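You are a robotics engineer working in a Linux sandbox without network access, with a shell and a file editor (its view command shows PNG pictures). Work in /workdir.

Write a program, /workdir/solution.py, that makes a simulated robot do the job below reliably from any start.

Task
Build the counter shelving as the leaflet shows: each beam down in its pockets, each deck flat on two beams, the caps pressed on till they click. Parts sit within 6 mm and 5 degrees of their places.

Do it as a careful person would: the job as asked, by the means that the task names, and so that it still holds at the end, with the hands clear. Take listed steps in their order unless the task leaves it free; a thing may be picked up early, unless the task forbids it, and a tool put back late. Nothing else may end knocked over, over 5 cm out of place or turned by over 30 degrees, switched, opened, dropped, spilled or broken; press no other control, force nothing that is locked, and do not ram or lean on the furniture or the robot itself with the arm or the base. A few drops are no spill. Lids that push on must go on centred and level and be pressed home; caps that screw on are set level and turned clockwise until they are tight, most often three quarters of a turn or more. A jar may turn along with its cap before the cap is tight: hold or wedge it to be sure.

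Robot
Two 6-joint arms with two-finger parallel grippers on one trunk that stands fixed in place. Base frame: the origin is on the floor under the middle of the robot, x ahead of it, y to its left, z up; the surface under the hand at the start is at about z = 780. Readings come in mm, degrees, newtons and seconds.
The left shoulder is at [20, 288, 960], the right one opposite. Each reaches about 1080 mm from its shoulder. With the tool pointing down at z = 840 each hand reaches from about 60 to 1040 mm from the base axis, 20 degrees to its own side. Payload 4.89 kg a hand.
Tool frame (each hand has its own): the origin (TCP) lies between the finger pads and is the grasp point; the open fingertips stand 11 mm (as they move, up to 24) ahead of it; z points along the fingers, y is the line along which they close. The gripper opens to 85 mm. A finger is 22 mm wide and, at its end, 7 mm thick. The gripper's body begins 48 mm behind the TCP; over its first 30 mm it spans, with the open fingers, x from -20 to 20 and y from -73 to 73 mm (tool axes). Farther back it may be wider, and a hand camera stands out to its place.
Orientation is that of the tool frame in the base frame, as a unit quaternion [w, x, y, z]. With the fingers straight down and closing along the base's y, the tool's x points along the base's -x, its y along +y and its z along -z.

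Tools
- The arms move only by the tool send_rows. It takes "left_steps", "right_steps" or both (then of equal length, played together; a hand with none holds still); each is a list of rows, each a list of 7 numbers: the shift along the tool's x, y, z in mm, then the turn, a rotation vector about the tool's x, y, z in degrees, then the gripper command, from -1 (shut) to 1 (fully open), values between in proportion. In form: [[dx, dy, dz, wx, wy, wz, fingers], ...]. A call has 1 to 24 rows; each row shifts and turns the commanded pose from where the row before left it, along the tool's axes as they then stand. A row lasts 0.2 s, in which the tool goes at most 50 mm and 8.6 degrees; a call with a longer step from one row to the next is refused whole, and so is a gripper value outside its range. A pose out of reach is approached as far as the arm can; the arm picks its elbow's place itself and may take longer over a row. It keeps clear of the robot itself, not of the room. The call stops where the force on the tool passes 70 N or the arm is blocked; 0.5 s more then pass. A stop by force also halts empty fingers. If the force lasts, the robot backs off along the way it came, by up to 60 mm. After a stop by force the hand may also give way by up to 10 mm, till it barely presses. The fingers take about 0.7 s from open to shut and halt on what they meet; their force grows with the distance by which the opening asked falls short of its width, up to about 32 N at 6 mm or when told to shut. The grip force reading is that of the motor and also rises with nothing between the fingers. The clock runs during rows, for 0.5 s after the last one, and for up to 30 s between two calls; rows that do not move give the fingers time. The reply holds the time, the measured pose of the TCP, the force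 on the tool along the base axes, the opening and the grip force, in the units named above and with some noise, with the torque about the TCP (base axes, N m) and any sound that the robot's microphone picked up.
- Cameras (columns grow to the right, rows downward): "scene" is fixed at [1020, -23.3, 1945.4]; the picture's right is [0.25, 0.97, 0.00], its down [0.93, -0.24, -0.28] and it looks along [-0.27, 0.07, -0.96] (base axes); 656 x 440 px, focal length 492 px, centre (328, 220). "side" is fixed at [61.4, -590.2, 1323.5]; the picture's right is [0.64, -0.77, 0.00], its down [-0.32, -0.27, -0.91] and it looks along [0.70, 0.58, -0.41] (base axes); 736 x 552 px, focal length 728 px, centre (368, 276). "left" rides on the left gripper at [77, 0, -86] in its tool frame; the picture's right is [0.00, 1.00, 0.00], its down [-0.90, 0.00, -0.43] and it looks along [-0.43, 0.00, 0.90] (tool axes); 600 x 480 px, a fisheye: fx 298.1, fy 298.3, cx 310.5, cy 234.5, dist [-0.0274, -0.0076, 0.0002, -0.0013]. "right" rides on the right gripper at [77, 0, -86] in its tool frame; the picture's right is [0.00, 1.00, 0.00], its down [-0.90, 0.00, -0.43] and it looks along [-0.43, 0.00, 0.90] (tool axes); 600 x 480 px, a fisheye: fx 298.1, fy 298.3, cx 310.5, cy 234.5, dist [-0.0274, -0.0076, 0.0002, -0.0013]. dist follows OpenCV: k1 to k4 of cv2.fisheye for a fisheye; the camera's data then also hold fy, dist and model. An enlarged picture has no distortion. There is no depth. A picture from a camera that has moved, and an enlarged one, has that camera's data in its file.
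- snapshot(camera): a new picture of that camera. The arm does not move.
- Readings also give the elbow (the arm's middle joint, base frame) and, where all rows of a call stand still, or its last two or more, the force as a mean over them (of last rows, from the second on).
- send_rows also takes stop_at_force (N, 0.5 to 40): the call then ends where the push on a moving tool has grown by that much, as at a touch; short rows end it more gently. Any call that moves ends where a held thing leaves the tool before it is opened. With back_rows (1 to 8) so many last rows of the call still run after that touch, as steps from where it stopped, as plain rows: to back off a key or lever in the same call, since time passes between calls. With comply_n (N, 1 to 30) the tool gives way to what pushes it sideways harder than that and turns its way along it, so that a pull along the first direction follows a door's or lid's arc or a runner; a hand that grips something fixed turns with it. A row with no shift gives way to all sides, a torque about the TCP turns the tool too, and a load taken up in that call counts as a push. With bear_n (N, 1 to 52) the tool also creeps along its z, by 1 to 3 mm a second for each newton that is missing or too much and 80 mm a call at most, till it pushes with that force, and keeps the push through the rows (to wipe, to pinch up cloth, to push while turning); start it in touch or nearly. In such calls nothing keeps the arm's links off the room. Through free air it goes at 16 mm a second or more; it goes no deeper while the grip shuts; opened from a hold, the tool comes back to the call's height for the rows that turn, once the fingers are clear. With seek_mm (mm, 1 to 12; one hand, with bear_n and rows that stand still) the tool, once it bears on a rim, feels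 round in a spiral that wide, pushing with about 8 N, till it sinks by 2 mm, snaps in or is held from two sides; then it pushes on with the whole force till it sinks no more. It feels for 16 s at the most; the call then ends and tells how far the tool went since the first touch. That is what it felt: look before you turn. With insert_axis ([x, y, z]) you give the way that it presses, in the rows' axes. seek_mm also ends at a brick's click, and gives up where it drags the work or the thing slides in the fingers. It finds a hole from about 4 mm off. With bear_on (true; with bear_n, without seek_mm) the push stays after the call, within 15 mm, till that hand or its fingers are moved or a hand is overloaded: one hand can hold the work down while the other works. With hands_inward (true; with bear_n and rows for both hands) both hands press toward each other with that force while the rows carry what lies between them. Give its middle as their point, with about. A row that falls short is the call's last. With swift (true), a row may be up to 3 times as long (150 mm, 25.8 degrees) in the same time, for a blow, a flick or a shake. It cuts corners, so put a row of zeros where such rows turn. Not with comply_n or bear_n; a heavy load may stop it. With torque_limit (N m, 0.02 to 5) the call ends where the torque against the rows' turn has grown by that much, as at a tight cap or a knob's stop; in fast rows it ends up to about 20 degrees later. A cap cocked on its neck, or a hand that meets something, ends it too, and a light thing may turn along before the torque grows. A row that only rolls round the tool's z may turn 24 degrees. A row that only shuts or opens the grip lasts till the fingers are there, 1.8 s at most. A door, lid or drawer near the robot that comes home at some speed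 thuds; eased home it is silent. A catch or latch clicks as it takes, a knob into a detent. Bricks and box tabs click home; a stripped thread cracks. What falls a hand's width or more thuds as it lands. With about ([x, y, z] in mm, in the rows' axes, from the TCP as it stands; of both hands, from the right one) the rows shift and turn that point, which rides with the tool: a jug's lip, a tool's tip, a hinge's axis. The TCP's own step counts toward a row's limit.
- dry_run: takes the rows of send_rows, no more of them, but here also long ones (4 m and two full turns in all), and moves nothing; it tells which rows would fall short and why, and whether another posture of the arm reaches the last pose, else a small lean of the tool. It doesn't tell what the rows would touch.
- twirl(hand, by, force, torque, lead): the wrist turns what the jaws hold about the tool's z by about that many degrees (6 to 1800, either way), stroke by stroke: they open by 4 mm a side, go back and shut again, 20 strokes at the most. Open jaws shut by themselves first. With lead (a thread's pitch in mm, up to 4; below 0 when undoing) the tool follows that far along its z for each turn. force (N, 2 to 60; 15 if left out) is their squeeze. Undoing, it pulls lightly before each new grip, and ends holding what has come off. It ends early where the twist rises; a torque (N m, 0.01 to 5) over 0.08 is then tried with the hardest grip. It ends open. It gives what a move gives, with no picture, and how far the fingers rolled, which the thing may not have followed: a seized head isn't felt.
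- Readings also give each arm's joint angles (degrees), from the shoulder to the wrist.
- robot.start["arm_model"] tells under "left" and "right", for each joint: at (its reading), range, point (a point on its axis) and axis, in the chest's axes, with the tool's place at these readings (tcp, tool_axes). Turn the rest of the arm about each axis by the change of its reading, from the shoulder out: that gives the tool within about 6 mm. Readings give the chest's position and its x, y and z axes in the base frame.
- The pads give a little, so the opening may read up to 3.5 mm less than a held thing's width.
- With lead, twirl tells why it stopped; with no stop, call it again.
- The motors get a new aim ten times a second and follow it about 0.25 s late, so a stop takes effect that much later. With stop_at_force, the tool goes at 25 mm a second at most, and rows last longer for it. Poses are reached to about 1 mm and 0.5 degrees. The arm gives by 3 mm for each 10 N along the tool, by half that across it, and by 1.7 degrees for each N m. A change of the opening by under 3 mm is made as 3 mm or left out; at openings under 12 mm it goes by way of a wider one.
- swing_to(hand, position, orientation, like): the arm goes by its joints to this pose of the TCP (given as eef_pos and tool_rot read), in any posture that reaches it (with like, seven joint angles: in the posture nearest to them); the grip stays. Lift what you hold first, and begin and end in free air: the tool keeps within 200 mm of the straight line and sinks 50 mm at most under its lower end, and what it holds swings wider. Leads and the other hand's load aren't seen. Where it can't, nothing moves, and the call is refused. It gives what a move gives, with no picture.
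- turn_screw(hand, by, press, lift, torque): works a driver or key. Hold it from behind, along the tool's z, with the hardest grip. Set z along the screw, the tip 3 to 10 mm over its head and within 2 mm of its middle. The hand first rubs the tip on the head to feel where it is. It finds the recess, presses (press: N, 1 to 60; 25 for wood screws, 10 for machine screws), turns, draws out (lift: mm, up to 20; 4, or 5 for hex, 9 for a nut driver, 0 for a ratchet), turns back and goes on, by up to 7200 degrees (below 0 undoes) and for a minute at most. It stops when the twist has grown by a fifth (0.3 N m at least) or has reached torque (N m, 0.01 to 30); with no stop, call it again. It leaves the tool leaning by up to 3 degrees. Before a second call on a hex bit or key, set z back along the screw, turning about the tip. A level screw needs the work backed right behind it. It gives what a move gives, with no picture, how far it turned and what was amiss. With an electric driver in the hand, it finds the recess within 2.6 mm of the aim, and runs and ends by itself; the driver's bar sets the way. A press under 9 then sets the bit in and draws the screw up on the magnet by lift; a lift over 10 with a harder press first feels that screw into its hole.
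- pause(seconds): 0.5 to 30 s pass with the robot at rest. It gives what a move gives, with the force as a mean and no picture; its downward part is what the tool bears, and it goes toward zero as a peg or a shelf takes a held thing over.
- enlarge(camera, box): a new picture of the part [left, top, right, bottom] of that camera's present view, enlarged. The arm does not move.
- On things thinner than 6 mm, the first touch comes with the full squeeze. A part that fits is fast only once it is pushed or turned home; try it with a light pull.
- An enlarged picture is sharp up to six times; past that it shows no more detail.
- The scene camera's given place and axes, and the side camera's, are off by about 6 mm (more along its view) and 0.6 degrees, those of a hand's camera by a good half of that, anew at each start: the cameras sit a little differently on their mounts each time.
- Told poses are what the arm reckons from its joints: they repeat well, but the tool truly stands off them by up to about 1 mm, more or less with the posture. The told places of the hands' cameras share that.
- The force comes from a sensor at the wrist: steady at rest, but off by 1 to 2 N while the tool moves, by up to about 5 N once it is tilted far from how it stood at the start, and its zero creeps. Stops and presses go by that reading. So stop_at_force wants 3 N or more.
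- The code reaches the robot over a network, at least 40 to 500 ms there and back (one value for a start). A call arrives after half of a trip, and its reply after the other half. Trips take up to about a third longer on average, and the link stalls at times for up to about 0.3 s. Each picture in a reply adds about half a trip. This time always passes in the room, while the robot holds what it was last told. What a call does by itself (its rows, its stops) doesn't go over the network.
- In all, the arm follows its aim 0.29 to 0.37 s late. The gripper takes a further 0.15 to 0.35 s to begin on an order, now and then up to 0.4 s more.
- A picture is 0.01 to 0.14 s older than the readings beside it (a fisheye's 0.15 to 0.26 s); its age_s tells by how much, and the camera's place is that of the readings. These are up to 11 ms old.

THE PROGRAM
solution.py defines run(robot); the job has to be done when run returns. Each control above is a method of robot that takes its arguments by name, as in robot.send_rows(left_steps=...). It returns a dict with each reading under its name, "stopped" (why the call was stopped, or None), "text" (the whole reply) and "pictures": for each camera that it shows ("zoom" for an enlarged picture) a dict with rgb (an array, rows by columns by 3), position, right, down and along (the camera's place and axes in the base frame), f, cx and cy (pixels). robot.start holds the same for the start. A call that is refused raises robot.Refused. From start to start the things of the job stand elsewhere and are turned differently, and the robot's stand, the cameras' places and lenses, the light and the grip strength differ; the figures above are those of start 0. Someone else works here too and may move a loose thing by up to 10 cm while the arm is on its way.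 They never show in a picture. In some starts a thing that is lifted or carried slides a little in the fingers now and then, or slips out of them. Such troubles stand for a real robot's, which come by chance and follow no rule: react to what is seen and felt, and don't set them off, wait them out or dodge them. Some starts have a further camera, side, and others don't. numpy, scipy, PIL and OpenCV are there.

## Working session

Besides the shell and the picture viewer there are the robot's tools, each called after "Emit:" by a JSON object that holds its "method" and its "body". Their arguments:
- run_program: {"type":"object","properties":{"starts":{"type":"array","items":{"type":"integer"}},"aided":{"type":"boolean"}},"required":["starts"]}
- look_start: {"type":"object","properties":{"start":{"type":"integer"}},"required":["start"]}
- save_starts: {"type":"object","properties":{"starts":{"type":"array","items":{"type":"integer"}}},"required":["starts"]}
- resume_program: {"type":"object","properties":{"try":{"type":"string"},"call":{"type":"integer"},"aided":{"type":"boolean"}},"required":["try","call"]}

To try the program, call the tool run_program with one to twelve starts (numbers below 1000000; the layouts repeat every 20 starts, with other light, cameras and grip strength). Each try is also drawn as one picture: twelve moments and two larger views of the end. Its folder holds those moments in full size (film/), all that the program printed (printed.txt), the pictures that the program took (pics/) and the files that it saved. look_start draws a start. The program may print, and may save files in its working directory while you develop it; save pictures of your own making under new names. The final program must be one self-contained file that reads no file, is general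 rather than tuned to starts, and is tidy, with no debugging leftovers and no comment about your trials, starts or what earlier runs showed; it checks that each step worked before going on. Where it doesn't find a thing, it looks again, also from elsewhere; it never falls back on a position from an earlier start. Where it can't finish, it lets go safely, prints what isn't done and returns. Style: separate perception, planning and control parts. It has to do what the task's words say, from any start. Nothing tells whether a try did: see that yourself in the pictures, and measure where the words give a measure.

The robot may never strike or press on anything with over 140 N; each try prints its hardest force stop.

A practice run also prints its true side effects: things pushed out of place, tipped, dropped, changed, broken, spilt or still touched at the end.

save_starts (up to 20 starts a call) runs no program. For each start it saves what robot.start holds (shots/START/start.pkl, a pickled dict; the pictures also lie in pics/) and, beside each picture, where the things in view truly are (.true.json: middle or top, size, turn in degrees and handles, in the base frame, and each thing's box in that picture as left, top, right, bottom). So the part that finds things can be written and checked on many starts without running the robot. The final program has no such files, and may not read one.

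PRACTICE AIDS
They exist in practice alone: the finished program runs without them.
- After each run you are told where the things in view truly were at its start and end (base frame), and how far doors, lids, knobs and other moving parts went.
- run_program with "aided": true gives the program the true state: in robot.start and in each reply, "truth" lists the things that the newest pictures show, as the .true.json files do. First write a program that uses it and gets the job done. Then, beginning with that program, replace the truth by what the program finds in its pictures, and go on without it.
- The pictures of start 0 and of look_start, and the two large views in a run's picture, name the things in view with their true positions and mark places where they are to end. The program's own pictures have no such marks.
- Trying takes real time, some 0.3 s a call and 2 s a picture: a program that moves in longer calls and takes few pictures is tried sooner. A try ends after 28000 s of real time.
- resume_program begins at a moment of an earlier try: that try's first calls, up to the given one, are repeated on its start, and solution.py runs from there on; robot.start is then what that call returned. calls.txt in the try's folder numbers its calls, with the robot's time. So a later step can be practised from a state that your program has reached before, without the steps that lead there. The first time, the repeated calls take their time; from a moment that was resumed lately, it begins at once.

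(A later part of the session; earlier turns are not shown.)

```bash
cd /workdir; cat src/n_handle.py src/k_arm.py
```

```text
# ---------------------------------------------------------------- control: handling parts

ENTRY = {POST: SOCKET_DEPTH, BEAM: POCKET_HEIGHT, DECK: DECK_CLEAT, CAP: CAP_HEIGHT - CAP_ROOF}
DRAG_PRESS, GIVE = 8.0, 0.5


class Handler:
    """Takes parts, draws them nearer, lays them down and builds them in."""

    def __init__(self, rig, lookout):
        self.rig, self.lookout = rig, lookout

    @property
    def scene(self):
        return self.lookout.scene

    def travel(self, arm, T, opening=None):
        solids = self.scene.solids()
        arm.other.park(solids)
        if opening is not None:
            arm.back_off(solids)
            arm.set_opening(opening)
        q = arm.kinematics.posture(T)
        if q is None or not arm.go(q, solids):
            raise Trouble(f"the {arm.side} arm has no way there")

    @contextlib.contextmanager
    def attempt(self, arm, T):
        """Notes a failure at the tool pose T, and then backs the hand out the way it came."""
        try:
            yield
        except Trouble:
            self.scene.failures.append(T)
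            arm.retrace()
            raise

    def take(self, pick):
        arm, part, planned = pick.arm, pick.part, pick.T
        with self.attempt(arm, planned):
            self.travel(arm, shifted(planned, pick.back), pick.opening)
        self.lookout.glance(part, arm)
        T = pick.T
        with self.attempt(arm, T):
            arm.reach(shifted(T, 28 * unit(pick.back)), 14.0)
            stopped = arm.reach(T, 5.0, stop_at_force=6)
            log("approach", stopped, inv(T) @ arm.T, arm.force)
            if stopped and gap(arm.T, T)[0] > 3:
                raise Trouble(f"the fingers met something on the way to a {part.shape.kind}")
            self.lift(pick, [shifted(P, T[:3, 3] - planned[:3, 3]) for P in pick.lifts])
        self.lookout.find_load(arm)

    def lift(self, pick, poses):
        """Shuts the fingers on a part and draws it out; puts it back if it doesn't come."""
        arm, part, grasp, mark = pick.arm, pick.part, pick.grasp, len(pick.arm.trail)
        try:
            arm.set_opening(0)
            log("shut", arm.width, grasp.width, arm.force, arm.reading("gripper_force"))
            if not -4.0 < arm.width - grasp.width < 5.0:
                raise Trouble(f"the fingers didn't shut on a {part.shape.kind}")
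            self.scene.loose.remove(part)
            arm.load, arm.grip = Thing(part.shape, grasp.held), arm.width
            for P in poses:
                arm.creep(P, 12.0)
            log("lifted", arm.width, arm.force)
            if not -4.0 < arm.width - grasp.width < 1.5:
                raise Trouble(f"a {part.shape.kind} lies askew in the fingers")
        except Lost:
            raise
        except Trouble:
            arm.retrace(mark)
            if arm.load:
                self.scene.loose.append(part)
            arm.load = None
            arm.set_opening(pick.opening)
            raise

    def release(self, arm):
        arm.load = None
        arm.set_opening(arm.width + 14)
        arm.straight(arm.aim @ pose(-30 * Z), 5.0, 1, stop_at_force=8)
        arm.trail = []

    def put_down(self, arm, placing):
        above, down = (P @ inv(arm.load.T) for P in placing.poses)
        with self.attempt(arm, down):
            self.travel(arm, above)
            self.lookout.find_load(arm)
            down = placing.poses[-1] @ inv(arm.load.T)
            arm.creep(shifted(down, 35 * Z))
            stopped = arm.reach(shifted(down, -10 * Z), 4.0, stop_at_force=5)
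            log("put down", stopped, arm.T[2, 3] - down[2, 3])
            if arm.T[2, 3] - down[2, 3] > 15:
                raise Trouble(f"something lies where a {arm.load.shape.kind} was to go")
        self.scene.loose.append(arm.held())
        self.release(arm)

    def drag(self, drag):
        """Moves a part along with the shut fingertips or a held beam. Returns the pose that it should then have."""
        arm, part, planned = drag.arm, drag.part, drag.part.T
        with self.attempt(arm, drag.tools[0]):
            self.travel(arm, shifted(drag.tools[0], 12 * Z), 0)
        self.lookout.glance(part, arm)
        tools = [shifted(T, (part.at - planned[:3, 3]) * (1, 1, 0)) for T in drag.tools]
        with self.attempt(arm, drag.tools[0]):
            arm.creep(shifted(tools[0], 10 * Z))
            done = self.draw(arm, tools) if drag.pressed else self.push(arm, tools)
        arm.straight(shifted(arm.T, 12 * Z - 6 * (not drag.pressed) * unit(tools[-1][:3, 3] - tools[0][:3, 3])), 5.0, 1, stop_at_force=8)
        self.scene.failures.append(drag.tools[0])
        self.scene.drag_goals[part] = drag.goals
        return blend(planned, drag.end, done)

    def draw(self, arm, tools):
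        """Presses on a part from above and keeps that press along the tool poses. Returns the share of the way that it held."""
        arm.rest()
        unloaded = arm.force
        stopped = arm.reach(shifted(tools[0], -12 * Z), 2.0, 1, stop_at_force=3)
        log("touch", bool(stopped), arm.T[:3, 3] - tools[0][:3, 3], arm.force - unloaded)
        if not stopped:
            raise Trouble("the fingertips didn't meet the part that they were to draw")
        arm.straight(shifted(arm.aim, -DRAG_PRESS * GIVE * Z), 2.0, 2)
        level = arm.T[2, 3]
        for done, (A, B) in enumerate(zip(tools, tools[1:])):
            push = arm.force - unloaded
            log("  drag", done, arm.T[:3, 3] - tools[0][:3, 3], push)
            rise = np.clip(0.7 * GIVE * (push[2] - DRAG_PRESS), -3, 3)
            if np.linalg.norm(push[:2]) > 12 or arm.T[2, 3] < level - 7 \
                    or arm.straight(shifted(arm.aim, B[:3, 3] - A[:3, 3] + rise * Z), 5.0, 2, stop_at_force=14):
                return max(done - 1, 0) / (len(tools) - 1)
        return 1.0

    def push(self, arm, tools):
        """Sets the fingertips down beside a part and pushes it along. Returns the share of the way that it went."""
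        if arm.reach(tools[0], 2.0, 1, stop_at_force=4):
            if arm.T[2, 3] > tools[0][2, 3] + 3:
                raise Trouble("the fingertips met something beside the part that they were to push")
            arm.straight(shifted(arm.T, 2 * Z), 2.0, 1)
        way = (tools[-1][:3, 3] - tools[0][:3, 3]) * (1, 1, 0)
        stopped = arm.straight(shifted(arm.aim, way), 5.0, 2, stop_at_force=8)
        log("push", bool(stopped), arm.T[:3, 3] - tools[0][:3, 3], way, arm.force)
        return float(np.clip((arm.T[:3, 3] - tools[0][:3, 3]) @ way / (way @ way), 0, 1))

    def look_at_work(self, arm, watched, close):
        """Pictures of the shelving and the held part, by the working hand and by the one that watches."""
        whole, spots = [thing.corners() for thing in self.scene.shelving()], []
        if arm.load:
            held = arm.held()
            whole.append(padded(held.spheres()[::4, :3], 15))
            spots = [padded(spot, 22) for spot in apply(held.T, SIGHTS[held.shape]) if close and arm.sees(spot)]
        return (self.lookout.pictures_of(arm, np.vstack(whole), *spots[:1]),
                self.lookout.pictures_of(arm.other, np.vstack(whole)) if watched else [])

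    def locate(self, arm, slot, watched, close):
        """Finds the shelving and the held part anew."""
        views, side_views = self.look_at_work(arm, watched, close)
        self.lookout.find_shelving(views, side_views)
        if not self.lookout.find_load(arm, views + side_views):
            raise Trouble(f"the {slot} isn't where the fingers took it")

    def align(self, arm, slot, offsets, grip, watched, close):
        """Brings the held part to the first of the poses, given from its seat, that were planned for this grip."""
        for _ in range(3):
            self.locate(arm, slot, watched, close)
            poses = [self.scene.seat(slot) @ offset for offset in offsets]
            slid = np.greater(gap(inv(grip), inv(arm.load.T)), (2.5, 1.5)).any()
            if slid and not Planner(self.scene, arm.held(), [arm]).placing(arm, held_grasp(arm), poses, 0.0, slot):
                raise Trouble(f"the {slot} has slid too far in the fingers")
            distance, angle = gap(arm.held().T, poses[0])
            log("align", poses[0][:3, 3] - arm.held().at, angle, slid)
            arm.creep(poses[0] @ inv(arm.load.T), 5.0, 4.0)
            if distance < 2.5 and angle < 1.5:
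                return

    def descend(self, arm, slot, offset, watched):
        """Lowers the held part onto its seat, with more force only once it has entered. Tells whether it got there."""
        def height():
            return arm.held().at[2] - (self.scene.seat(slot) @ offset)[2, 3]

        margin = 4 if slot.shape is CAP else 2.5
        for force in (6, 12, 20):
            stopped = arm.reach(shifted(self.scene.seat(slot) @ offset, -7 * Z) @ inv(arm.load.T), 3.0, 1, stop_at_force=force)
            log("descend", force, bool(stopped), arm.held().at - (self.scene.seat(slot) @ offset)[:3, 3], arm.force, arm.reading("wrist_torque"))
            if abs(height()) > margin and force < 20:
                self.locate(arm, slot, watched, False)
                log("  then", height())
            if not stopped or height() < margin or height() > ENTRY[slot.shape] - 4:
                break
        if not stopped:
            arm.straight(arm.T, 5.0, 1)
        return -4 < height() < margin

    def press(self, arm, most):
        """Presses straight down, harder step by step, till a click is heard. Tells whether there was one."""
        start, heard = arm.aim, len(self.rig.sounds)
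        for depth in np.arange(2.5, 40, 2.5):
            stopped = arm.straight(shifted(start, -depth * Z), 2.5, 2)
            log("  press", depth, arm.T[2, 3] - start[2, 3], arm.force, self.rig.sounds[heard:])
            if stopped or self.clicked(heard) or arm.force[2] > most or arm.T[2, 3] < start[2, 3] - 12:
                break
        arm.straight(arm.T, 5.0, 2)
        return self.clicked(heard)

    def clicked(self, since):
        return any("snap" in sound or "click" in sound for sound in self.rig.sounds[since:])

    def insert(self, arm, placing):
        slot, heard, grip = placing.slot, len(self.rig.sounds), arm.load.T
        offsets = [inv(self.scene.seat(slot)) @ P for P in placing.poses]
        tools = [P @ inv(arm.load.T) for P in placing.poses]
        with self.attempt(arm, tools[-1]):
            self.travel(arm, tools[0])
            points = np.vstack([apply(placing.poses[k], WATCHED[slot.shape]) for k in (0, -2, -1)])
            watched = self.lookout.watch(arm, [tools[-1] @ pose(-45 * Z), *tools], points)
            log("watched", watched, (arm.other.T @ CAMERA_MOUNT)[:3, 3] - placing.poses[-1][:3, 3])
            self.align(arm, slot, offsets, grip, watched, False)
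            for k in range(1, len(offsets) - 1):
                arm.creep(self.scene.seat(slot) @ offsets[k] @ inv(arm.load.T), 5.0)
                self.align(arm, slot, offsets[k:], grip, watched, True)
            for retries in (2, 1, 0):
                mark = len(arm.trail)
                if self.descend(arm, slot, offsets[-1], watched):
                    break
                if not retries:
                    raise Trouble(f"the {slot} doesn't go in")
                arm.retrace(mark)
                self.align(arm, slot, offsets[-2:], grip, watched, True)
        if slot.shape is CAP and not self.clicked(heard):
            self.press(arm, 36)
        self.release(arm)
        views, side_views = self.look_at_work(arm, watched, False)
        self.lookout.find_shelving(views, side_views, [Thing(slot.shape, self.scene.seat(slot) @ offsets[-1])])
        seat = self.scene.seat(slot) @ offsets[-1]
        if not self.lookout.seated(slot, seat, views + side_views):
            raise Trouble(f"the {slot} isn't in its place")
        self.scene.built[slot] = Thing(slot.shape, seat)
        if slot.shape is CAP and not self.clicked(heard):
            self.scene.unclicked.append(slot)

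    def press_home(self, slot):
        """Presses a cap that sits on its post with the shut fingertips. Tells whether it clicked."""
        top = apply(self.scene.built[slot].T, CAP_HEIGHT / 2 * Z)
        arm, T = fingertip_press(self.scene, self.lookout.free_arms, top)
        with self.attempt(arm, T):
            self.travel(arm, shifted(T, 25 * Z), 0)
            self.lookout.find_shelving(self.look_at_work(arm, False, False)[0])
            T = shifted(T, apply(self.scene.built[slot].T, CAP_HEIGHT / 2 * Z) - top)
            arm.creep(shifted(T, 12 * Z))
            if not arm.reach(shifted(T, -8 * Z), 3.0, 1, stop_at_force=5):
                raise Trouble(f"the fingertips didn't meet the {slot}")
            clicked = self.press(arm, 56)
        arm.straight(shifted(arm.aim, 30 * Z), 10.0, 1)
        return clicked


# ---------------------------------------------------------------- control: arms and cameras

class Trouble(Exception):
    """A step didn't go as planned."""


class Lost(Trouble):
    """A part has left the fingers of a hand."""

    def __init__(self, arm):
        super().__init__(f"a part has slipped out of the {arm.side} hand")
        self.place = arm.T[:3, 3]


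class Arm:
    """Turns tool poses into rows, and keeps track of the commanded pose and of what the hand holds."""

    def __init__(self, rig, side):
        self.rig, self.side = rig, side
        self.kinematics = Kinematics(side, rig.robot.start)
        self.aim, self.opening, self.load = self.T, min(self.width, MAX_OPENING), None
        self.grip, self.trail = 0.0, []
        self.shoulder = self.kinematics.base * self.kinematics.flip
        resting = pose((400, 450 if side == "left" else -450, TABLE_Z + 370), np.diag([-1.0, 1.0, -1.0]))
        self.resting = next(q for q in self.kinematics.inverse(resting) if q[4] > 0)

    def reading(self, name):
        return np.array(self.rig.reply[f"{self.side}_{name}"], float)

    @property
    def T(self):
        w, x, y, z = self.reading("tool_rot")
        return pose(self.reading("eef_pos"), Rotation.from_quat([x, y, z, w]).as_matrix())

    @property
    def q(self):
        return self.reading("joint angles")[[0, 1, 3, 4, 5, 6]]

    @property
    def force(self):
        return self.reading("ft_force")

    @property
    def width(self):
        return float(self.reading("grip_width"))

    @property
    def other(self):
        return self.rig.arms["left" if self.side == "right" else "right"]

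    def held(self):
        return Thing(self.load.shape, self.T @ self.load.T)

    def hand(self, T=None):
        return Thing(hand_shape(max(round(self.width), 0)), self.T if T is None else T)

    def sees(self, point):
        """Whether the hand itself leaves its camera a clear line to a point."""
        return not Solids([self.hand()]).hide((self.T @ CAMERA_MOUNT)[:3, 3], point[None])[0]

    def spheres(self, q):
        T, joints = self.kinematics.chain(q)
        load = [moved(T, self.load.spheres()[::3])] if self.load else []
        return np.vstack([*link_spheres(joints), moved(T, hand_spheres(round(MAX_OPENING))[::4]), *load])

    def parked(self):
        return self.spheres(self.resting)

    @property
    def parked_other(self):
        """The other arm once it has made way. It stays over the bench while it holds something."""
        return self.other.spheres(self.other.q) if self.other.load else self.other.parked

    def space(self, solids):
        return Space(self.kinematics, solids, self.other.spheres(self.other.q), self.width, self.load)

    def back_off(self, solids):
        """Feels its way out of a tight place."""
        door = self.space(solids).exit(self.T)
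        if gap(door, self.T)[0] > 1:
            self.reach(door, 5.0, stop_at_force=8)

    def go(self, q, solids):
        """Goes round the solids to a posture, the last stretch by feel if it is tight. Tells whether there was a way."""
        self.back_off(solids)
        space, goal = self.space(solids), self.kinematics.forward(q)
        door = space.exit(goal)
        points = space.path(self.q, q if door is goal else space.posture(door))
        if points:
            self.follow(points)
            if door is not goal:
                self.creep(goal)
        return bool(points)

    def park(self, solids):
        if not self.load and sweep(self.q, self.resting) > 30 and not self.go(self.resting, solids):
            raise Trouble(f"the {self.side} arm has no way back")

    def send(self, poses, **options):
        """Goes through the poses, a row each. Returns why it was stopped, or None."""
        fingers = 2 * self.opening / MAX_OPENING - 1
        for first in range(0, len(poses), 24):
            chunk = [self.aim, *poses[first:first + 24]]
            steps = [inv(a) @ b for a, b in zip(chunk, chunk[1:])]
            rows = [[*np.round(s[:3, 3], 3).tolist(), *np.round(turn_of(s[:3, :3]), 4).tolist(), fingers] for s in steps]
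            stopped = self.rig.call("send_rows", **{self.side + "_steps": rows}, **options)["stopped"]
            self.aim = self.T if stopped else chunk[-1]
            if "thud" in str(self.rig.reply.get("heard")):
                self.rig.stirred.append(chunk[len(chunk) // 2][:3, 3])
            if self.load and self.width < 0.5 * self.grip:
                self.load = None
                raise Lost(self)
            if stopped:
                return stopped
        distance, angle = gap(self.T, self.aim)
        if distance > 3 + 0.7 * np.linalg.norm(self.force) or angle > 2 + 3 * np.linalg.norm(self.reading("wrist_torque")) \
                or not self.kinematics.inverse(self.aim):
            # Where the arm falls short of a pose, later rows count from where it got.
            self.aim = self.T
        return None

    def follow(self, points, speed=45.0, settle=2):
        """Moves through postures, easing in and out. speed is in mm per row."""
        fine = [self.kinematics.forward(a + (b - a) * t) for a, b in zip(points, points[1:])
                for t in np.linspace(0, 1, 2 + int(sweep(a, b) / 4))[1:]]
        steps = [gap(a, b) for a, b in zip([self.aim] + fine, fine)]
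        rows = np.cumsum([max(d / speed, a / min(7.4, speed / 3)) for d, a in steps])
        marks = np.r_[0.5, np.linspace(0.5, rows[-1] - 0.4, 1 + math.ceil(max(rows[-1] - 0.9, 0)))[1:]]
        poses = [fine[min(i, len(fine) - 1)] for i in np.searchsorted(rows, marks)] + [fine[-1]] * (1 + settle)
        self.trail = []
        stopped = self.send(poses)
        if stopped:
            self.rest()
            raise Trouble(f"the {self.side} arm was stopped: {stopped}")
        if gap(self.T, self.aim)[0] > 3:
            self.aim = self.T

    def straight(self, T, speed=20.0, settle=0, **options):
        """Moves the tool along a line. Returns why it was stopped, or None."""
        distance, angle = gap(self.aim, T)
        self.trail.append(self.aim)
        count = max(1, math.ceil(max(distance / speed, angle / min(7.0, speed / 2))))
        return self.send([blend(self.aim, T, (i + 1) / count) for i in range(count)] + [T] * settle, **options)

    def reach(self, T, speed=20.0, settle=2, **options):
        """As straight, but makes up for the offset between the commanded and the measured pose."""
        return self.straight(pose(T[:3, 3] + self.aim[:3, 3] - self.T[:3, 3], T[:3, :3] @ self.T[:3, :3].T @ self.aim[:3, :3]),
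                             speed, settle, **options)

    def creep(self, T, force=6.0, speed=5.0):
        """Reaches a pose by feel, where nothing should be in the way."""
        if self.reach(T, speed, stop_at_force=force):
            self.rest()
            raise Trouble(f"the {self.side} hand met something")

    def retrace(self, mark=0):
        """Goes back along its straight moves, to where it stood when it had made so many of them."""
        for T in self.trail[mark:][::-1]:
            if gap(self.aim, T)[0] > 3:
                self.straight(T, 5.0, stop_at_force=12)
        del self.trail[mark:]

    def rest(self, rows=3):
        self.send([self.aim] * rows)

    def set_opening(self, opening):
        self.opening = float(np.clip(opening, 0, MAX_OPENING))
        self.send([self.aim])


class Rig:
    """The robot's arms and cameras, its latest readings, and the places where it may have moved things unseen."""

    def __init__(self, robot):
        self.robot, self.reply, self.sounds, self.stirred = robot, robot.start, [], []
        self.arms = {side: Arm(self, side) for side in ("right", "left")}
        self.cameras = {name: Camera(p) for name, p in robot.start["pictures"].items()}

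    def call(self, control, **arguments):
        try:
            self.reply = getattr(self.robot, control)(**arguments)
        except self.robot.Refused as refusal:
            raise Trouble(f"{control} was refused: {refusal}") from refusal
        if self.reply.get("heard"):
            self.sounds.append(str(self.reply["heard"]))
        return self.reply

    def loads(self):
        return [arm.held() for arm in self.arms.values() if arm.load]

    def picture(self, name, crop):
        zoom = self.robot.enlarge(camera=name, box=crop)["pictures"]["zoom"]
        return View(zoom, self.cameras[name], [arm.hand() for arm in self.arms.values()] + self.loads(), self.arms[name].width)

    def picture_of(self, arm, points):
        """An enlarged picture of those points that a hand's camera has in view, or None."""
        camera = self.cameras[arm.side]
        crop = camera.crop(apply(inv(arm.T @ CAMERA_MOUNT @ camera.correction), points))
        return crop and self.picture(arm.side, crop)
```

```bash
cd /workdir; cat src/i_views.py src/f_find.py
```

```text
# ---------------------------------------------------------------- planning: viewpoints

# For the left hand, mirrored for the right: the eye, the place on the bench that it looks at, and its roll.
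OVERVIEW = [((640, -40, 1180), (790, 240), 45), ((660, 110, 1170), (790, 100), 0), ((690, 420, 1170), (820, 380), -5),
            ((760, 660, 1140), (830, 350), -60), ((870, 540, 1150), (990, 210), -65), ((780, 280, 1200), (970, 260), 0),
            ((760, 440, 1190), (900, 650), 50), ((680, 630, 1170), (830, 670), 0)]
OVERVIEW_CROP, BENCH_MIDDLE = [130, 5, 490, 355], 75.0
WATCHED = {POST: [(s * 11, t * 8, z) for s in (-1, 1) for t in (-1, 1) for z in (-128, -60, 0)],
           BEAM: [(x, 0, z) for x in both(40, 75, 92) for z in (-11, 11)],
           DECK: [(x, y, 4) for x in both(0, 80) for y in both(44)], CAP: padded((0, 0, -4), 12)}
VIEW_DISTANCE = {"post": 230.0, "beam": 200.0, "deck": 210.0, "cap": 170.0}


def camera_aim(eye, target, roll):
    """The tool pose that puts the hand's camera at eye, with the target clear of the fingers."""
    z = unit(np.subtract(target, eye))
    y = unit(np.cross(z, rot(Z, roll) @ Y))
    return pose(eye, np.column_stack([np.cross(y, z), y, z]) @ rot(X, -13)) @ inv(CAMERA_MOUNT)


def overview_postures(space, side):
    s = 1 if side == "left" else -1
    for (x, y, z), (target_x, target_y), roll in OVERVIEW:
        T = camera_aim((x, BENCH_MIDDLE + s * y, z), (target_x, BENCH_MIDDLE + s * target_y, TABLE_Z + 10), s * roll)
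        postures = (space.posture(shifted(T, back * unit((-1, 0.3 * s, 0)))) for back in (0, 30, 60, 100))
        yield from itertools.islice((q for q in postures if q is not None and q[2] > 20 and space.room(q) > 8), 1)


def new_side(eyes, subject):
    """Rates ways of looking: from above, and apart from the earlier ones. A long subject is to be seen round its length."""
    length = subject.T[:3, :3] @ LENGTHS.get(subject.shape, 0 * Z) if subject else 0 * Z
    across = np.eye(3) - 0.8 * np.outer(length, length)
    return lambda way, target: 0.3 * max(angle_between(way, Z) - 30, 0) + sum(
        1.2 * max(32 - angle_between(across @ way, across @ (eye - target)), 0) for eye in eyes)


def along_level(axis):
    """Rates ways of looking: along a level axis from either end, and from a little above."""
    return lambda way, target: 0.4 * min(angle_between(way, sign * axis + 0.45 * Z) for sign in (1, -1))


def viewpoints(space, start, points, hiders, distance, rating):
    """Postures from which the hand's camera sees most of the points, best first, with their costs."""
    target, options = points.mean(0), []
    for height, bearing, far in itertools.product((82, 65, 48, 32, 18, 9), range(0, 360, 30), (0, 70, 150)):
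        way = rot(Z, bearing) @ rot(Y, -height) @ X
        eye = target + (distance + far) * way
        seen = 1 - hiders.hide(eye, points).mean()
        cost = 100 * (1 - seen) + 0.12 * far + rating(way, target)
        for roll in (-90, -45, 0, 45, 90, 180) if seen > 0.1 else ():
            q = space.posture(camera_aim(eye, target, roll))
            if q is not None:
                options.append((cost + 0.02 * sweep(start, q) + comfort_cost(q, space.kinematics), q))
    return ((cost, q) for cost, q in sorted(options, key=lambda option: option[0]) if space.room(q) > 14)


def hidden_places(scene, views):
    """Spots on the bench, in the lee of the stand or the shelving, that fewer than two of the views show."""
    middle = scene.tray.at[1]
    spots = sheet((scene.tray.at[0] + BENCH_EDGE, FARTHEST - 40), (middle - 700, middle + 700), 35) + (TABLE_Z + 16) * Z
    hiders = Solids(list(filter(None, [scene.stand, *scene.shelving()])))
    spots = spots[hiders.gaps(np.column_stack([spots, np.zeros(len(spots))])) > 6]
    shown = sum((view.contains(view.project(spots)[0]) & ~hiders.hide(view.eye, spots) for view in views), np.zeros(len(spots)))
    return spots[shown < 2]


# ---------------------------------------------------------------- perception: finding things

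TABLE_Z, FARTHEST, BENCH_EDGE = 780.0, 1150.0, -92.0
BENCH = np.array([(520.0, -800.0, TABLE_Z), (1270.0, 800.0, TABLE_Z)])


def ramp(values, low, high):
    return np.clip((values - low) / (high - low), 0, 1)


# How well a pixel fits each surface, from its lightness, redness and blueness against the table's.
COLOURS = {
    "post": lambda light, red, blue: ramp(-light, 0.7, 1.15) * ramp(blue - red, 0.12, 0.27),
    "beam": lambda light, red, blue: ramp(-red, 0.26, 0.4),
    "cap": lambda light, red, blue: ramp(red, 0.32, 0.46),
    "white": lambda light, red, blue: ramp(light, -0.1, 0.2) * ramp(blue, 0.04, 0.1) * ramp(red, -0.2, -0.12),
    "mat": lambda light, red, blue: ramp(blue - red, 0.14, 0.22) * ramp(-light, -0.05, 0.1),
    "table": lambda light, red, blue: ramp(red - blue, -0.19, -0.13) * ramp(-red, -0.13, -0.09) * ramp(light, -1.9, -1.6),
}


def tone_of(colours):
    logs = np.log(colours)
    return np.stack([logs.mean(-1), logs[..., 0] - logs[..., 1], logs[..., 2] - logs[..., 1]], -1)


def grid_of(low, high, step):
    return np.stack(np.meshgrid(*(np.arange(a, b + 1e-6, s) for a, b, s in zip(low, high, step)), indexing="ij"), -1)


def bench_tones(view):
    uv = view.project(grid_of(*BENCH, (12, 12, 1)).reshape(-1, 3))[0]
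    uv = uv[view.contains(uv)]
    return tone_of(sample(view.blurred(1.5), uv)) if len(uv) else np.zeros((0, 3))


def learn_table_tone(views):
    """Finds each camera's colour of the table: the commonest among the warm ones on the bench."""
    for camera in {view.camera for view in views}:
        tones = np.vstack([bench_tones(view) for view in views if view.camera is camera])
        tones = tones[tones[:, 1] - tones[:, 2] > np.median(tones[:, 1] - tones[:, 2])]
        tone = np.median(tones, 0)
        for width in (0.08, 0.05, 0.04):
            tone = np.median(tones[np.abs(tones - tone)[:, 1:].max(1) < width], 0)
        camera.table_tone = tone


def colour_map(view, name):
    if name in view.layers:
        return view.layers[name]
    if "tones" not in view.layers:
        table = view.camera.table_tone.copy()
        tones = bench_tones(view)
        bare = tones[np.abs(tones - table)[:, 1:].max(1) < 0.04, 0]
        if len(bare) > 30:
            table[0] = np.clip(np.percentile(bare, 70), table[0] - 0.3, table[0] + 0.3)
        view.layers["tones"] = (tone_of(view.blurred(0.7)) - table).astype(np.float32)
    fitting = COLOURS["white" if name == "deck" else name](*view.layers["tones"].transpose(2, 0, 1))
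    if name in ("post", "deck"):
        # A post's keyholes count as post; of all that is white, only thin strips count as a deck's handle.
        size = (int((9 if name == "post" else 16) * view.f / max(view.eye[2] - TABLE_Z - 30, 100)) | 1) + 2
        kernel = cv2.getStructuringElement(cv2.MORPH_ELLIPSE, (size, size))
        fitting = cv2.morphologyEx(fitting, cv2.MORPH_CLOSE if name == "post" else cv2.MORPH_TOPHAT, kernel)
    view.layers[name] = fitting
    return view.layers[name]


class Evidence:
    """For each cell of a space, the share of the views that show a colour there, and their number."""

    def __init__(self, views, colour, low, high, step, hiders=()):
        self.low, self.step = np.array(low, float), np.array(step, float)
        self.cells = grid_of(low, high, step).astype(np.float32)
        total, self.count = np.zeros((2, *self.cells.shape[:3]), np.float32)
        for view in views:
            uv, depth = view.project(self.cells)
            inside = view.contains(uv) & (depth > 40)
            if inside.any():
                limit = np.where(cv2.dilate(view.covered(view.blockers), np.ones((7, 7), np.uint8)), 0, view.depths(hiders))
                column, row = uv[inside].round().astype(int).T
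                seen = depth[inside] < limit[row, column] - 1
                total[inside] += colour_map(view, colour)[row, column] * seen
                self.count[inside] += seen
        self.share = total / np.maximum(self.count, 1)

    def keep_thin(self, width):
        size = int(width / self.step[0]) | 1
        self.share -= ndimage.grey_opening(self.share, (size, size, 1))

    def scan(self, inside, outside, rotations, heights, least):
        """Yields the poses at which a template fits, best first. What a pose explains is not used again."""
        votes = ((self.share - 0.3) * np.minimum(self.count / 2, 1)).astype(np.float32)
        points = np.vstack([inside, outside])
        weights = np.r_[np.full(len(inside), 1 / len(inside)), np.full(len(outside), -1 / max(len(outside), 1))]
        pad = int(np.linalg.norm(points, axis=1).max() / self.step[0]) + 2
        votes = np.pad(votes.transpose(2, 0, 1), ((1, 1), (2 * pad, 2 * pad), (2 * pad, 2 * pad)))
        shown = np.argwhere(votes.max(0) > 0.25)
        if not len(shown):
            return
        (i0, j0), (i1, j1) = np.maximum(shown.min(0) - pad // 2, 2 * pad), shown.max(0) + pad // 2
        options = list(itertools.product(rotations, heights))
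        shifts = np.array([np.round((points @ R.T + (z - self.low[2]) * Z) / self.step) for R, z in options], int)
        shifts[..., 2] = np.clip(shifts[..., 2] + 1, 0, len(votes) - 1)
        best, which = np.full((i1 - i0, j1 - j0), -np.inf, np.float32), np.zeros((i1 - i0, j1 - j0), int)
        for n, shift in enumerate(shifts):
            score = np.zeros_like(best)
            for (i, j, k), weight in zip(shift, weights):
                cv2.scaleAdd(votes[k, i0 + i:i1 + i, j0 + j:j1 + j], weight, score, score)
            which[score > best] = n
            best = np.maximum(best, score)
        rows, columns = np.nonzero(best > least)
        cells = shifts[which[rows, columns]] + np.column_stack([rows + i0, columns + j0, 0 * rows])[:, None]
        while len(cells):
            scores = votes[cells[..., 2], cells[..., 0], cells[..., 1]] @ weights
            n = int(np.argmax(scores))
            if scores[n] < least:
                return
            R, z = options[which[rows[n], columns[n]]]
            yield pose((*(self.low[:2] + (np.array([rows[n] + i0, columns[n] + j0]) - 2 * pad) * self.step[:2]), z), R)
            for i, j, k in cells[n, :len(inside)]:
                near = votes[max(k - 4, 0):k + 5, i - 3:i + 4, j - 3:j + 4]
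                near[:] = np.minimum(near, 0)


def turns(first, last, step, then=np.eye(3)):
    return [rot(Z, angle) @ then for angle in np.arange(first, last + 1e-6, step)]


def sheet(x, y, step, R=np.eye(3)):
    return grid_of((x[0], y[0], 0), (x[1], y[1], 0), (step, step, 1)).reshape(-1, 3) @ R.T


def frame(half_x, half_y, step):
    points = sheet((-half_x, half_x), (-half_y, half_y), step)
    return points[(np.abs(points[:, :2]) > (half_x - step / 2, half_y - step / 2)).any(1)]


NOTHING = np.zeros((0, 3))
LEVEL = np.array([30.0, 30.0, 10.0, 0.02, 0.02, 10.0])


def first_fitting(poses, shape, views, others, reaches, slack, least, tries=4):
    found = (fit(Thing(shape, T), views, others, reaches, slack) for T in itertools.islice(poses, tries))
    return next((thing for thing in found if thing.score > least), None)


def find_stand(views):
    """The leaflet's stand, upright or toppled onto its back."""
    evidence = Evidence(views, "white", BENCH[0] + 5 * Z, BENCH[1] + 290 * Z, (10, 10, 10))
    panel = sheet((20, 280), (-190, 190), 63.3, STAND_FOLD)
    beside = np.vstack([sheet((20, 280), (y, y), 32, STAND_FOLD) for y in (-232, 232)] + [sheet((325, 325), (-190, 190), 63, STAND_FOLD)])
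    plate, beside_plate = sheet((15, 175), (-190, 190), 53.3), np.vstack([sheet((15, 175), (y, y), 20) for y in (-232, 232)])
    guesses = [*itertools.islice(evidence.scan(panel, beside, turns(-30, 30, 3), [TABLE_Z + 4], 0.1), 1),
               *itertools.islice(evidence.scan(np.vstack([plate, panel[:21]]), beside_plate, turns(-30, 30, 3, rot(Y, 87)),
                                               [TABLE_Z + 195], 0.1), 1)]
    guesses = [Thing(STAND, shifted(T, back * X)) for T in guesses for back in (-30, -15, 0, 15)]
    stand = best_fit(guesses, views, reaches=(20, 15, 8, 4, 2)) if guesses else None
    return stand if stand and stand.score > 0.35 else None


def find_tray(views, hiders):
    top = TABLE_Z + MAT_THICKNESS
    evidence = Evidence(views, "mat", BENCH[0] + 8 * Z, BENCH[1] + 8 * Z, (5, 5, 5), hiders)
    inside = np.vstack([sheet((-50, 265), (y, y), 35) for y in (-428, -230, 230, 428)] + [sheet((x, x), (-420, 420), 60) for x in (-52, 76)])
    outside = np.vstack([sheet((-50, 265), (y, y), 35) for y in (-453, 453)] + [sheet((-75, -75), (-420, 420), 60)]
                        + [sheet((290, 290), (y, y + 180), 45) for y in (-420, 240)])
    return first_fitting(evidence.scan(inside, outside, turns(-20, 20, 1), [top], 0.2), TRAY, views, hiders, (8, 5, 3, 1.5), LEVEL, 0.25)


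def find_base(views, others, near):
    """The base plate with its sockets, looked for outward from a pose."""
    shifts = sorted(sheet((-100, 100), (-100, 100), 12.5), key=np.linalg.norm)
    poses = (near @ pose(shift, rot(Z, angle)) for shift in shifts for angle in (0, -6, 6))
    return first_fitting(poses, BASE, views, others, (8, 5, 3, 1.5, 1), LEVEL, 0.42, None)


def rod(axis, half_length, step):
    return np.linspace(-half_length, half_length, 1 + round(2 * half_length / step))[:, None] * axis


LYING_POST = np.column_stack([Y, Z, X])


def part_places(shape, views, hiders, low, high):
    """Yields rough poses of such parts between two corners, likeliest first."""
    heights = np.arange(low[2] + 7, high[2] + 1, 7.0)
    evidence = Evidence(views, shape.kind, (*low[:2], low[2] + 7), (*high[:2], high[2] + 14), (4, 4, 7), hiders)
    evidence.keep_thin(24 if shape is DECK else 56)
    if shape is POST:
        tall = Evidence(views, shape.kind, (*low[:2], low[2] + 40), (*high[:2], low[2] + 240), (4, 4, 25), hiders)
        tall.keep_thin(56)
        yield from (shifted(T, -11 * Z) for T in tall.scan(rod(Z, 87.5, 25), NOTHING, [np.eye(3)], [low[2] + 140], 0.35))
        slants = [R for slope in (0, -6, 6, -13, 13) for R in turns(0, 177, 3, rot(Y, slope) @ LYING_POST)]
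        yield from evidence.scan(rod(Z, 120, 10), NOTHING, slants, heights[:-1], 0.07)
    elif shape is BEAM:
        slants = [R for slope in (0, -7, 7) for R in turns(0, 177, 3, rot(Y, slope))]
        yield from evidence.scan(rod(X, 92, 9), NOTHING, slants, heights[:-1], 0.15)
    elif shape is DECK:
        yield from (shifted(T, -28 * Z) for T in evidence.scan(rod(Y, 32, 6), NOTHING, turns(0, 176, 4), heights[2:], 0.15))
    else:
        yield from evidence.scan(grid_of((-6, -6, -4), (6, 6, 4), (6, 6, 8)).reshape(-1, 3), NOTHING, [np.eye(3)], heights[:-1], 0.25)


def fit_part(shape, T, views, others):
    """Fits a part from a rough pose, trying each way up that it may lie."""
    if shape is POST:
        bars = [fit(Thing(BAR, T @ pose(rotation=rot(Z, roll))), views, others, (10, 6, 3, 1.5)) for roll in (0, 45, 90, 135)]
        bars.sort(key=lambda bar: -bar.score)
        rolls = [bars[0].T, bars[1].T, bars[0].T @ pose(rotation=rot(Z, 90))]
        tries = [slid(Thing(POST, T @ pose(rotation=rot(Y, flip))), views, others, Z, np.arange(-54, 55, 2.0))
                 for T in rolls for flip in (0, 180)]
        guesses = [thing for _, thing in sorted(tries, key=lambda pair: -pair[0])[:3]]
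        return best_fit(guesses, views, others, (4, 3, 1.5, 1))
    if shape is BEAM:
        beam = best_fit([Thing(BEAM, T @ pose(rotation=rot(X, roll))) for roll in (0, 45, 90, 135)], views, others, (7, 4, 2))
        tries = [slid(Thing(BEAM, beam.T @ pose(rotation=rot(X, flip))), views, others, X, np.arange(-40, 41, 2.0)) for flip in (0, 180)]
        return way_up(best_fit([thing for _, thing in tries], views, others, (3, 1.5, 1)), views, others)
    if shape is DECK:
        return best_fit([Thing(DECK, shifted(T, up * Z)) for up in (-6, 0, 6)], views, others, (7, 4, 2, 1))
    lyings = [R for lying in (np.eye(3), rot(X, 90), rot(Y, 90)) for R in turns(0, 150, 30, lying)]
    cap = best_fit([Thing(CAP, pose(T[:3, 3], R)) for R in lyings], views, others, (7, 4, 2, 1))
    return way_up(cap, views, others)


def cap_marks(cap, view):
    """How clearly a view shows the seam under a cap's roof, and its dark opening, where this pose has them."""
    def light(y, z):
        return math.log(sample(view.blurred(0.7), view.project(apply(cap.T, rod(X, 8, 2) + (0, y, z)))[0]).mean())

    sight = unit(apply(inv(cap.T), view.eye))
    side, level = math.copysign(10, sight[1]), CAP_HEIGHT / 2 - CAP_ROOF
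    seam = max(min(light(side, z - 1.7), light(side, z + 1.7)) - light(side, z) for z in level + np.linspace(-1.5, 1.5, 9))
    opening = min(light(-8.5, -9), light(8.5, -9)) - min(light(y, -9) for y in (-4, 0, 4))
    return (abs(sight[1]) > 0.35) * abs(sight[1]) * np.clip(seam - 0.025, -0.025, 0.06) \
        + (sight[2] < -0.35) * abs(sight[2]) * np.clip(0.3 * (opening - 0.2), -0.04, 0.06)


def notch_marks(beam, view, others):
    """How much more of the beam's colour a view shows along its tabs' lower edges than in the notches above them."""
    total, flipped = 0.0, Thing(BEAM, beam.T @ pose(rotation=rot(X, 180)))
    for end in (-92, 92):
        notch, edge = (apply(T, rod(X, 4, 2) + (end, 0, 9.7)) for T in (beam.T, flipped.T))
        points = np.vstack([notch, edge])
        uv = view.project(points)[0]
        open_behind = all(np.isinf(Solids([thing]).entry(view.eye, spot - view.eye)).all() for thing, spot in ((beam, notch), (flipped, edge)))
        if open_behind and view.contains(uv).all() and not Solids([*others, *view.blockers]).hide(view.eye, points).any():
            in_notch, on_edge = sample(colour_map(view, "beam"), uv).reshape(2, -1).mean(1)
            total += on_edge - in_notch
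    return total


def way_up(part, views, others):
    """Tells a part's top from its other sides, where its outline alone doesn't."""
    if part.shape is BEAM:
        tries = [fit(Thing(BEAM, part.T @ pose(rotation=rot(X, roll))), views, others, (2, 1.5, 1)) for roll in (0, 180)]
        return max(tries, key=lambda beam: beam.score + 0.2 * (beam.T[2, 2] > 0.9) + 0.05 * sum(notch_marks(beam, view, others) for view in views))
    return cap_way_up(part, views, others) if part.shape is CAP else part


def cap_way_up(cap, views, others):
    """Tells which of a cap's four long faces is its top. It stands upright unless its marks show otherwise."""
    clear = [view for view in views if view.contains(view.project(cap.corners())[0]).all()
             and not Solids([*others, *view.blockers]).hide(view.eye, cap.at[None] + 6 * Z).any()]
    tries = [Thing(CAP, cap.T @ pose(rotation=rot(X, roll))) for roll in (0, 90, 180, 270)]
    marks, best = max(((sum(cap_marks(tried, view) for view in clear), tried) for tried in tries), key=lambda pair: pair[0])
    guesses = [best] if marks > 0.025 or best.T[2, 2] > 0.8 else [Thing(CAP, pose(cap.at, R)) for R in turns(0, 165, 15)]
    return best_fit(guesses, views, others, (5, 3, 1.5, 1))


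def colour_share(thing, views, others):
    """How much of a thing's visible body has its colour, where no other part of its kind accounts for that."""
    body = thing.shape.spheres[thing.shape.coloured, :3]
    points, shares = apply(thing.T, body[::1 + len(body) // 40]), []
    alike = Solids([other for other in others if other.shape is thing.shape])
    for view in views:
        uv = view.project(points)[0]
        shown = view.contains(uv)
        if shown.any():
            shown &= ~Solids([*others, *view.blockers]).hide(view.eye, points) & np.isinf(alike.entry(view.eye, points - view.eye, -3))
            shares.extend(sample(colour_map(view, thing.shape.kind), uv[shown]) if shown.any() else ())
    return float(np.sum(shares) / (len(shares) + 2))


def can_lie(part, others, slack=0.0):
    """Whether a part is on the bench and not inside other things, given that its pose is off by up to slack."""
    if part.at[0] > FARTHEST or part.corners()[:, 2].min() < TABLE_Z - 9 - slack:
        return False
    if any(other.shape is TRAY and apply(inv(other.T), part.at)[0] < BENCH_EDGE - 8 - slack for other in others):
        return False
    spheres = part.spheres()
    return np.mean(Solids(others).gaps(spheres) < -0.5 * spheres[:, 3] - 1 - slack) <= 0.3


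def merit(part, views, others):
    """Rates a fitted part by its edges and colour; zero where it can't lie."""
    if part.support < 20 or not can_lie(part, others):
        return 0.0
    return part.score * min(1.0, colour_share(part, views, others) + 0.25)


LEAST_MERIT, SURE_MERIT = 0.36, 0.55


def find_parts(shape, views, known, wanted, low=BENCH[0], high=BENCH[1] + 63 * Z):
    """Up to wanted parts of a shape that aren't among the known things, best first."""
    hiders = [thing for thing in known if thing.shape is STAND]
    places = part_places(shape, views, hiders, low, np.minimum(high, (FARTHEST + 100, 1e4, 1e4)))
    found, doubtful = [], []
    places = (T for T in itertools.islice(places, 80) if can_lie(Thing(shape, T), known + found, 6.0))
    for T in itertools.islice(places, 2 * wanted + (20 if shape is DECK else 5)):
        part = fit_part(shape, T, views, known + found)
        part.merit = merit(part, views, known + found)
        (found if part.merit > SURE_MERIT else doubtful).append(part)
        if len(found) == wanted:
            return found
    while doubtful and len(found) < wanted:
        part = max(doubtful, key=lambda part: merit(part, views, known + found))
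        doubtful.remove(part)
        part = fit_part(shape, part.T, views, known + found)
        part.merit = merit(part, views, known + found)
        if part.merit < LEAST_MERIT:
            break
        found.append(part)
    return found


class Clutter:
    """Everything else on the bench, as the space that no view shows to be empty."""

    STEP, LOW, HIGH = 8.0, np.array([480.0, -900.0, TABLE_Z + 8]), np.array([1400.0, 900.0, TABLE_Z + 360])

    def __init__(self, views, known, tray):
        cells = grid_of(self.LOW, self.HIGH, [self.STEP] * 3).astype(np.float32)
        empty, full = np.zeros((2, *cells.shape[:3]), np.int8)
        for view in views:
            uv, depth = view.project(cells)
            inside = view.contains(uv) & (depth > 40)
            column, row = uv[inside].round().astype(int).T
            pixels = grid_of((0, 0), view.size - 1, (1, 1)).transpose(1, 0, 2)
            ground = apply(inv(tray.T), view.on_level(pixels.reshape(-1, 2), TABLE_Z))[:, 0].reshape(pixels.shape[:2])
            limit = view.depths(known)
            bare = (cv2.blur(colour_map(view, "table"), (5, 5)) > 0.6) | (ground < BENCH_EDGE + 10) | (limit < 1e4)
            limit[cv2.dilate(view.covered(view.blockers), np.ones((13, 13), np.uint8)) > 0] = 0
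            seen = depth[inside] < limit[row, column]
            empty[inside] += seen & bare[row, column]
            full[inside] += seen & ~bare[row, column]
            view.layers.clear()
        local = apply(inv(tray.T), cells)
        beyond = (cells[..., 0] > FARTHEST) | (np.abs(local[..., 1]) > 700) & (local[..., 0] > BENCH_EDGE)
        taken = np.where(empty + full > 0, full > 2 * empty, beyond) & ((local[..., 0] > 280) | (np.abs(local[..., 1]) > 445))
        taken &= np.cumsum(empty > 1 + full, axis=2) < 2
        self.taken = ndimage.binary_opening(taken, np.ones((2, 2, 2))) & (local[..., 0] > BENCH_EDGE)
        self.leave_out(known)

    def leave_out(self, things):
        """Clears what these things account for: the space in the stand, and the low patches that parts and their shadows leave."""
        index = np.argwhere(self.taken[:int((FARTHEST - self.LOW[0]) / self.STEP)])
        cells = self.LOW + index * self.STEP
        for stand in (thing for thing in things if thing.shape is STAND):
            planes = spatial.ConvexHull(np.vstack([stand.corners(), stand.corners() * (1, 1, 0)])).equations
            self.taken[tuple(index[(cells @ planes[:, :3].T + planes[:, 3]).max(1) < self.STEP].T)] = False
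        parts, labels = Solids([thing for thing in things if thing.shape.kind in COLOURS]), ndimage.label(self.taken)[0]
        for label, patch in enumerate(ndimage.find_objects(labels), 1):
            cells = self.LOW + (np.argwhere(labels[patch] == label) + [axis.start for axis in patch]) * self.STEP
            low, cells = cells[:, 2].max() < TABLE_Z + 45, cells[::1 + len(cells) // 100]
            if low and np.mean(parts.gaps(np.c_[cells, np.zeros(len(cells))]) < 25) > 0.5:
                self.taken[labels == label] = False
        self.distance = (ndimage.distance_transform_edt(~self.taken) * self.STEP - self.STEP / 2).astype(np.float32)

    def gaps(self, spheres):
        index = (spheres[:, :3] - self.LOW) / self.STEP
        cell = np.clip(index.round().astype(int), 0, np.array(self.distance.shape) - 1)
        outside = np.linalg.norm(index - cell, axis=1) * self.STEP
        return np.hypot(self.distance[tuple(cell.T)], np.maximum(outside - self.STEP, 0)) - spheres[:, 3]

    def clearance(self, spheres):
        return float(self.gaps(spheres).min())
```

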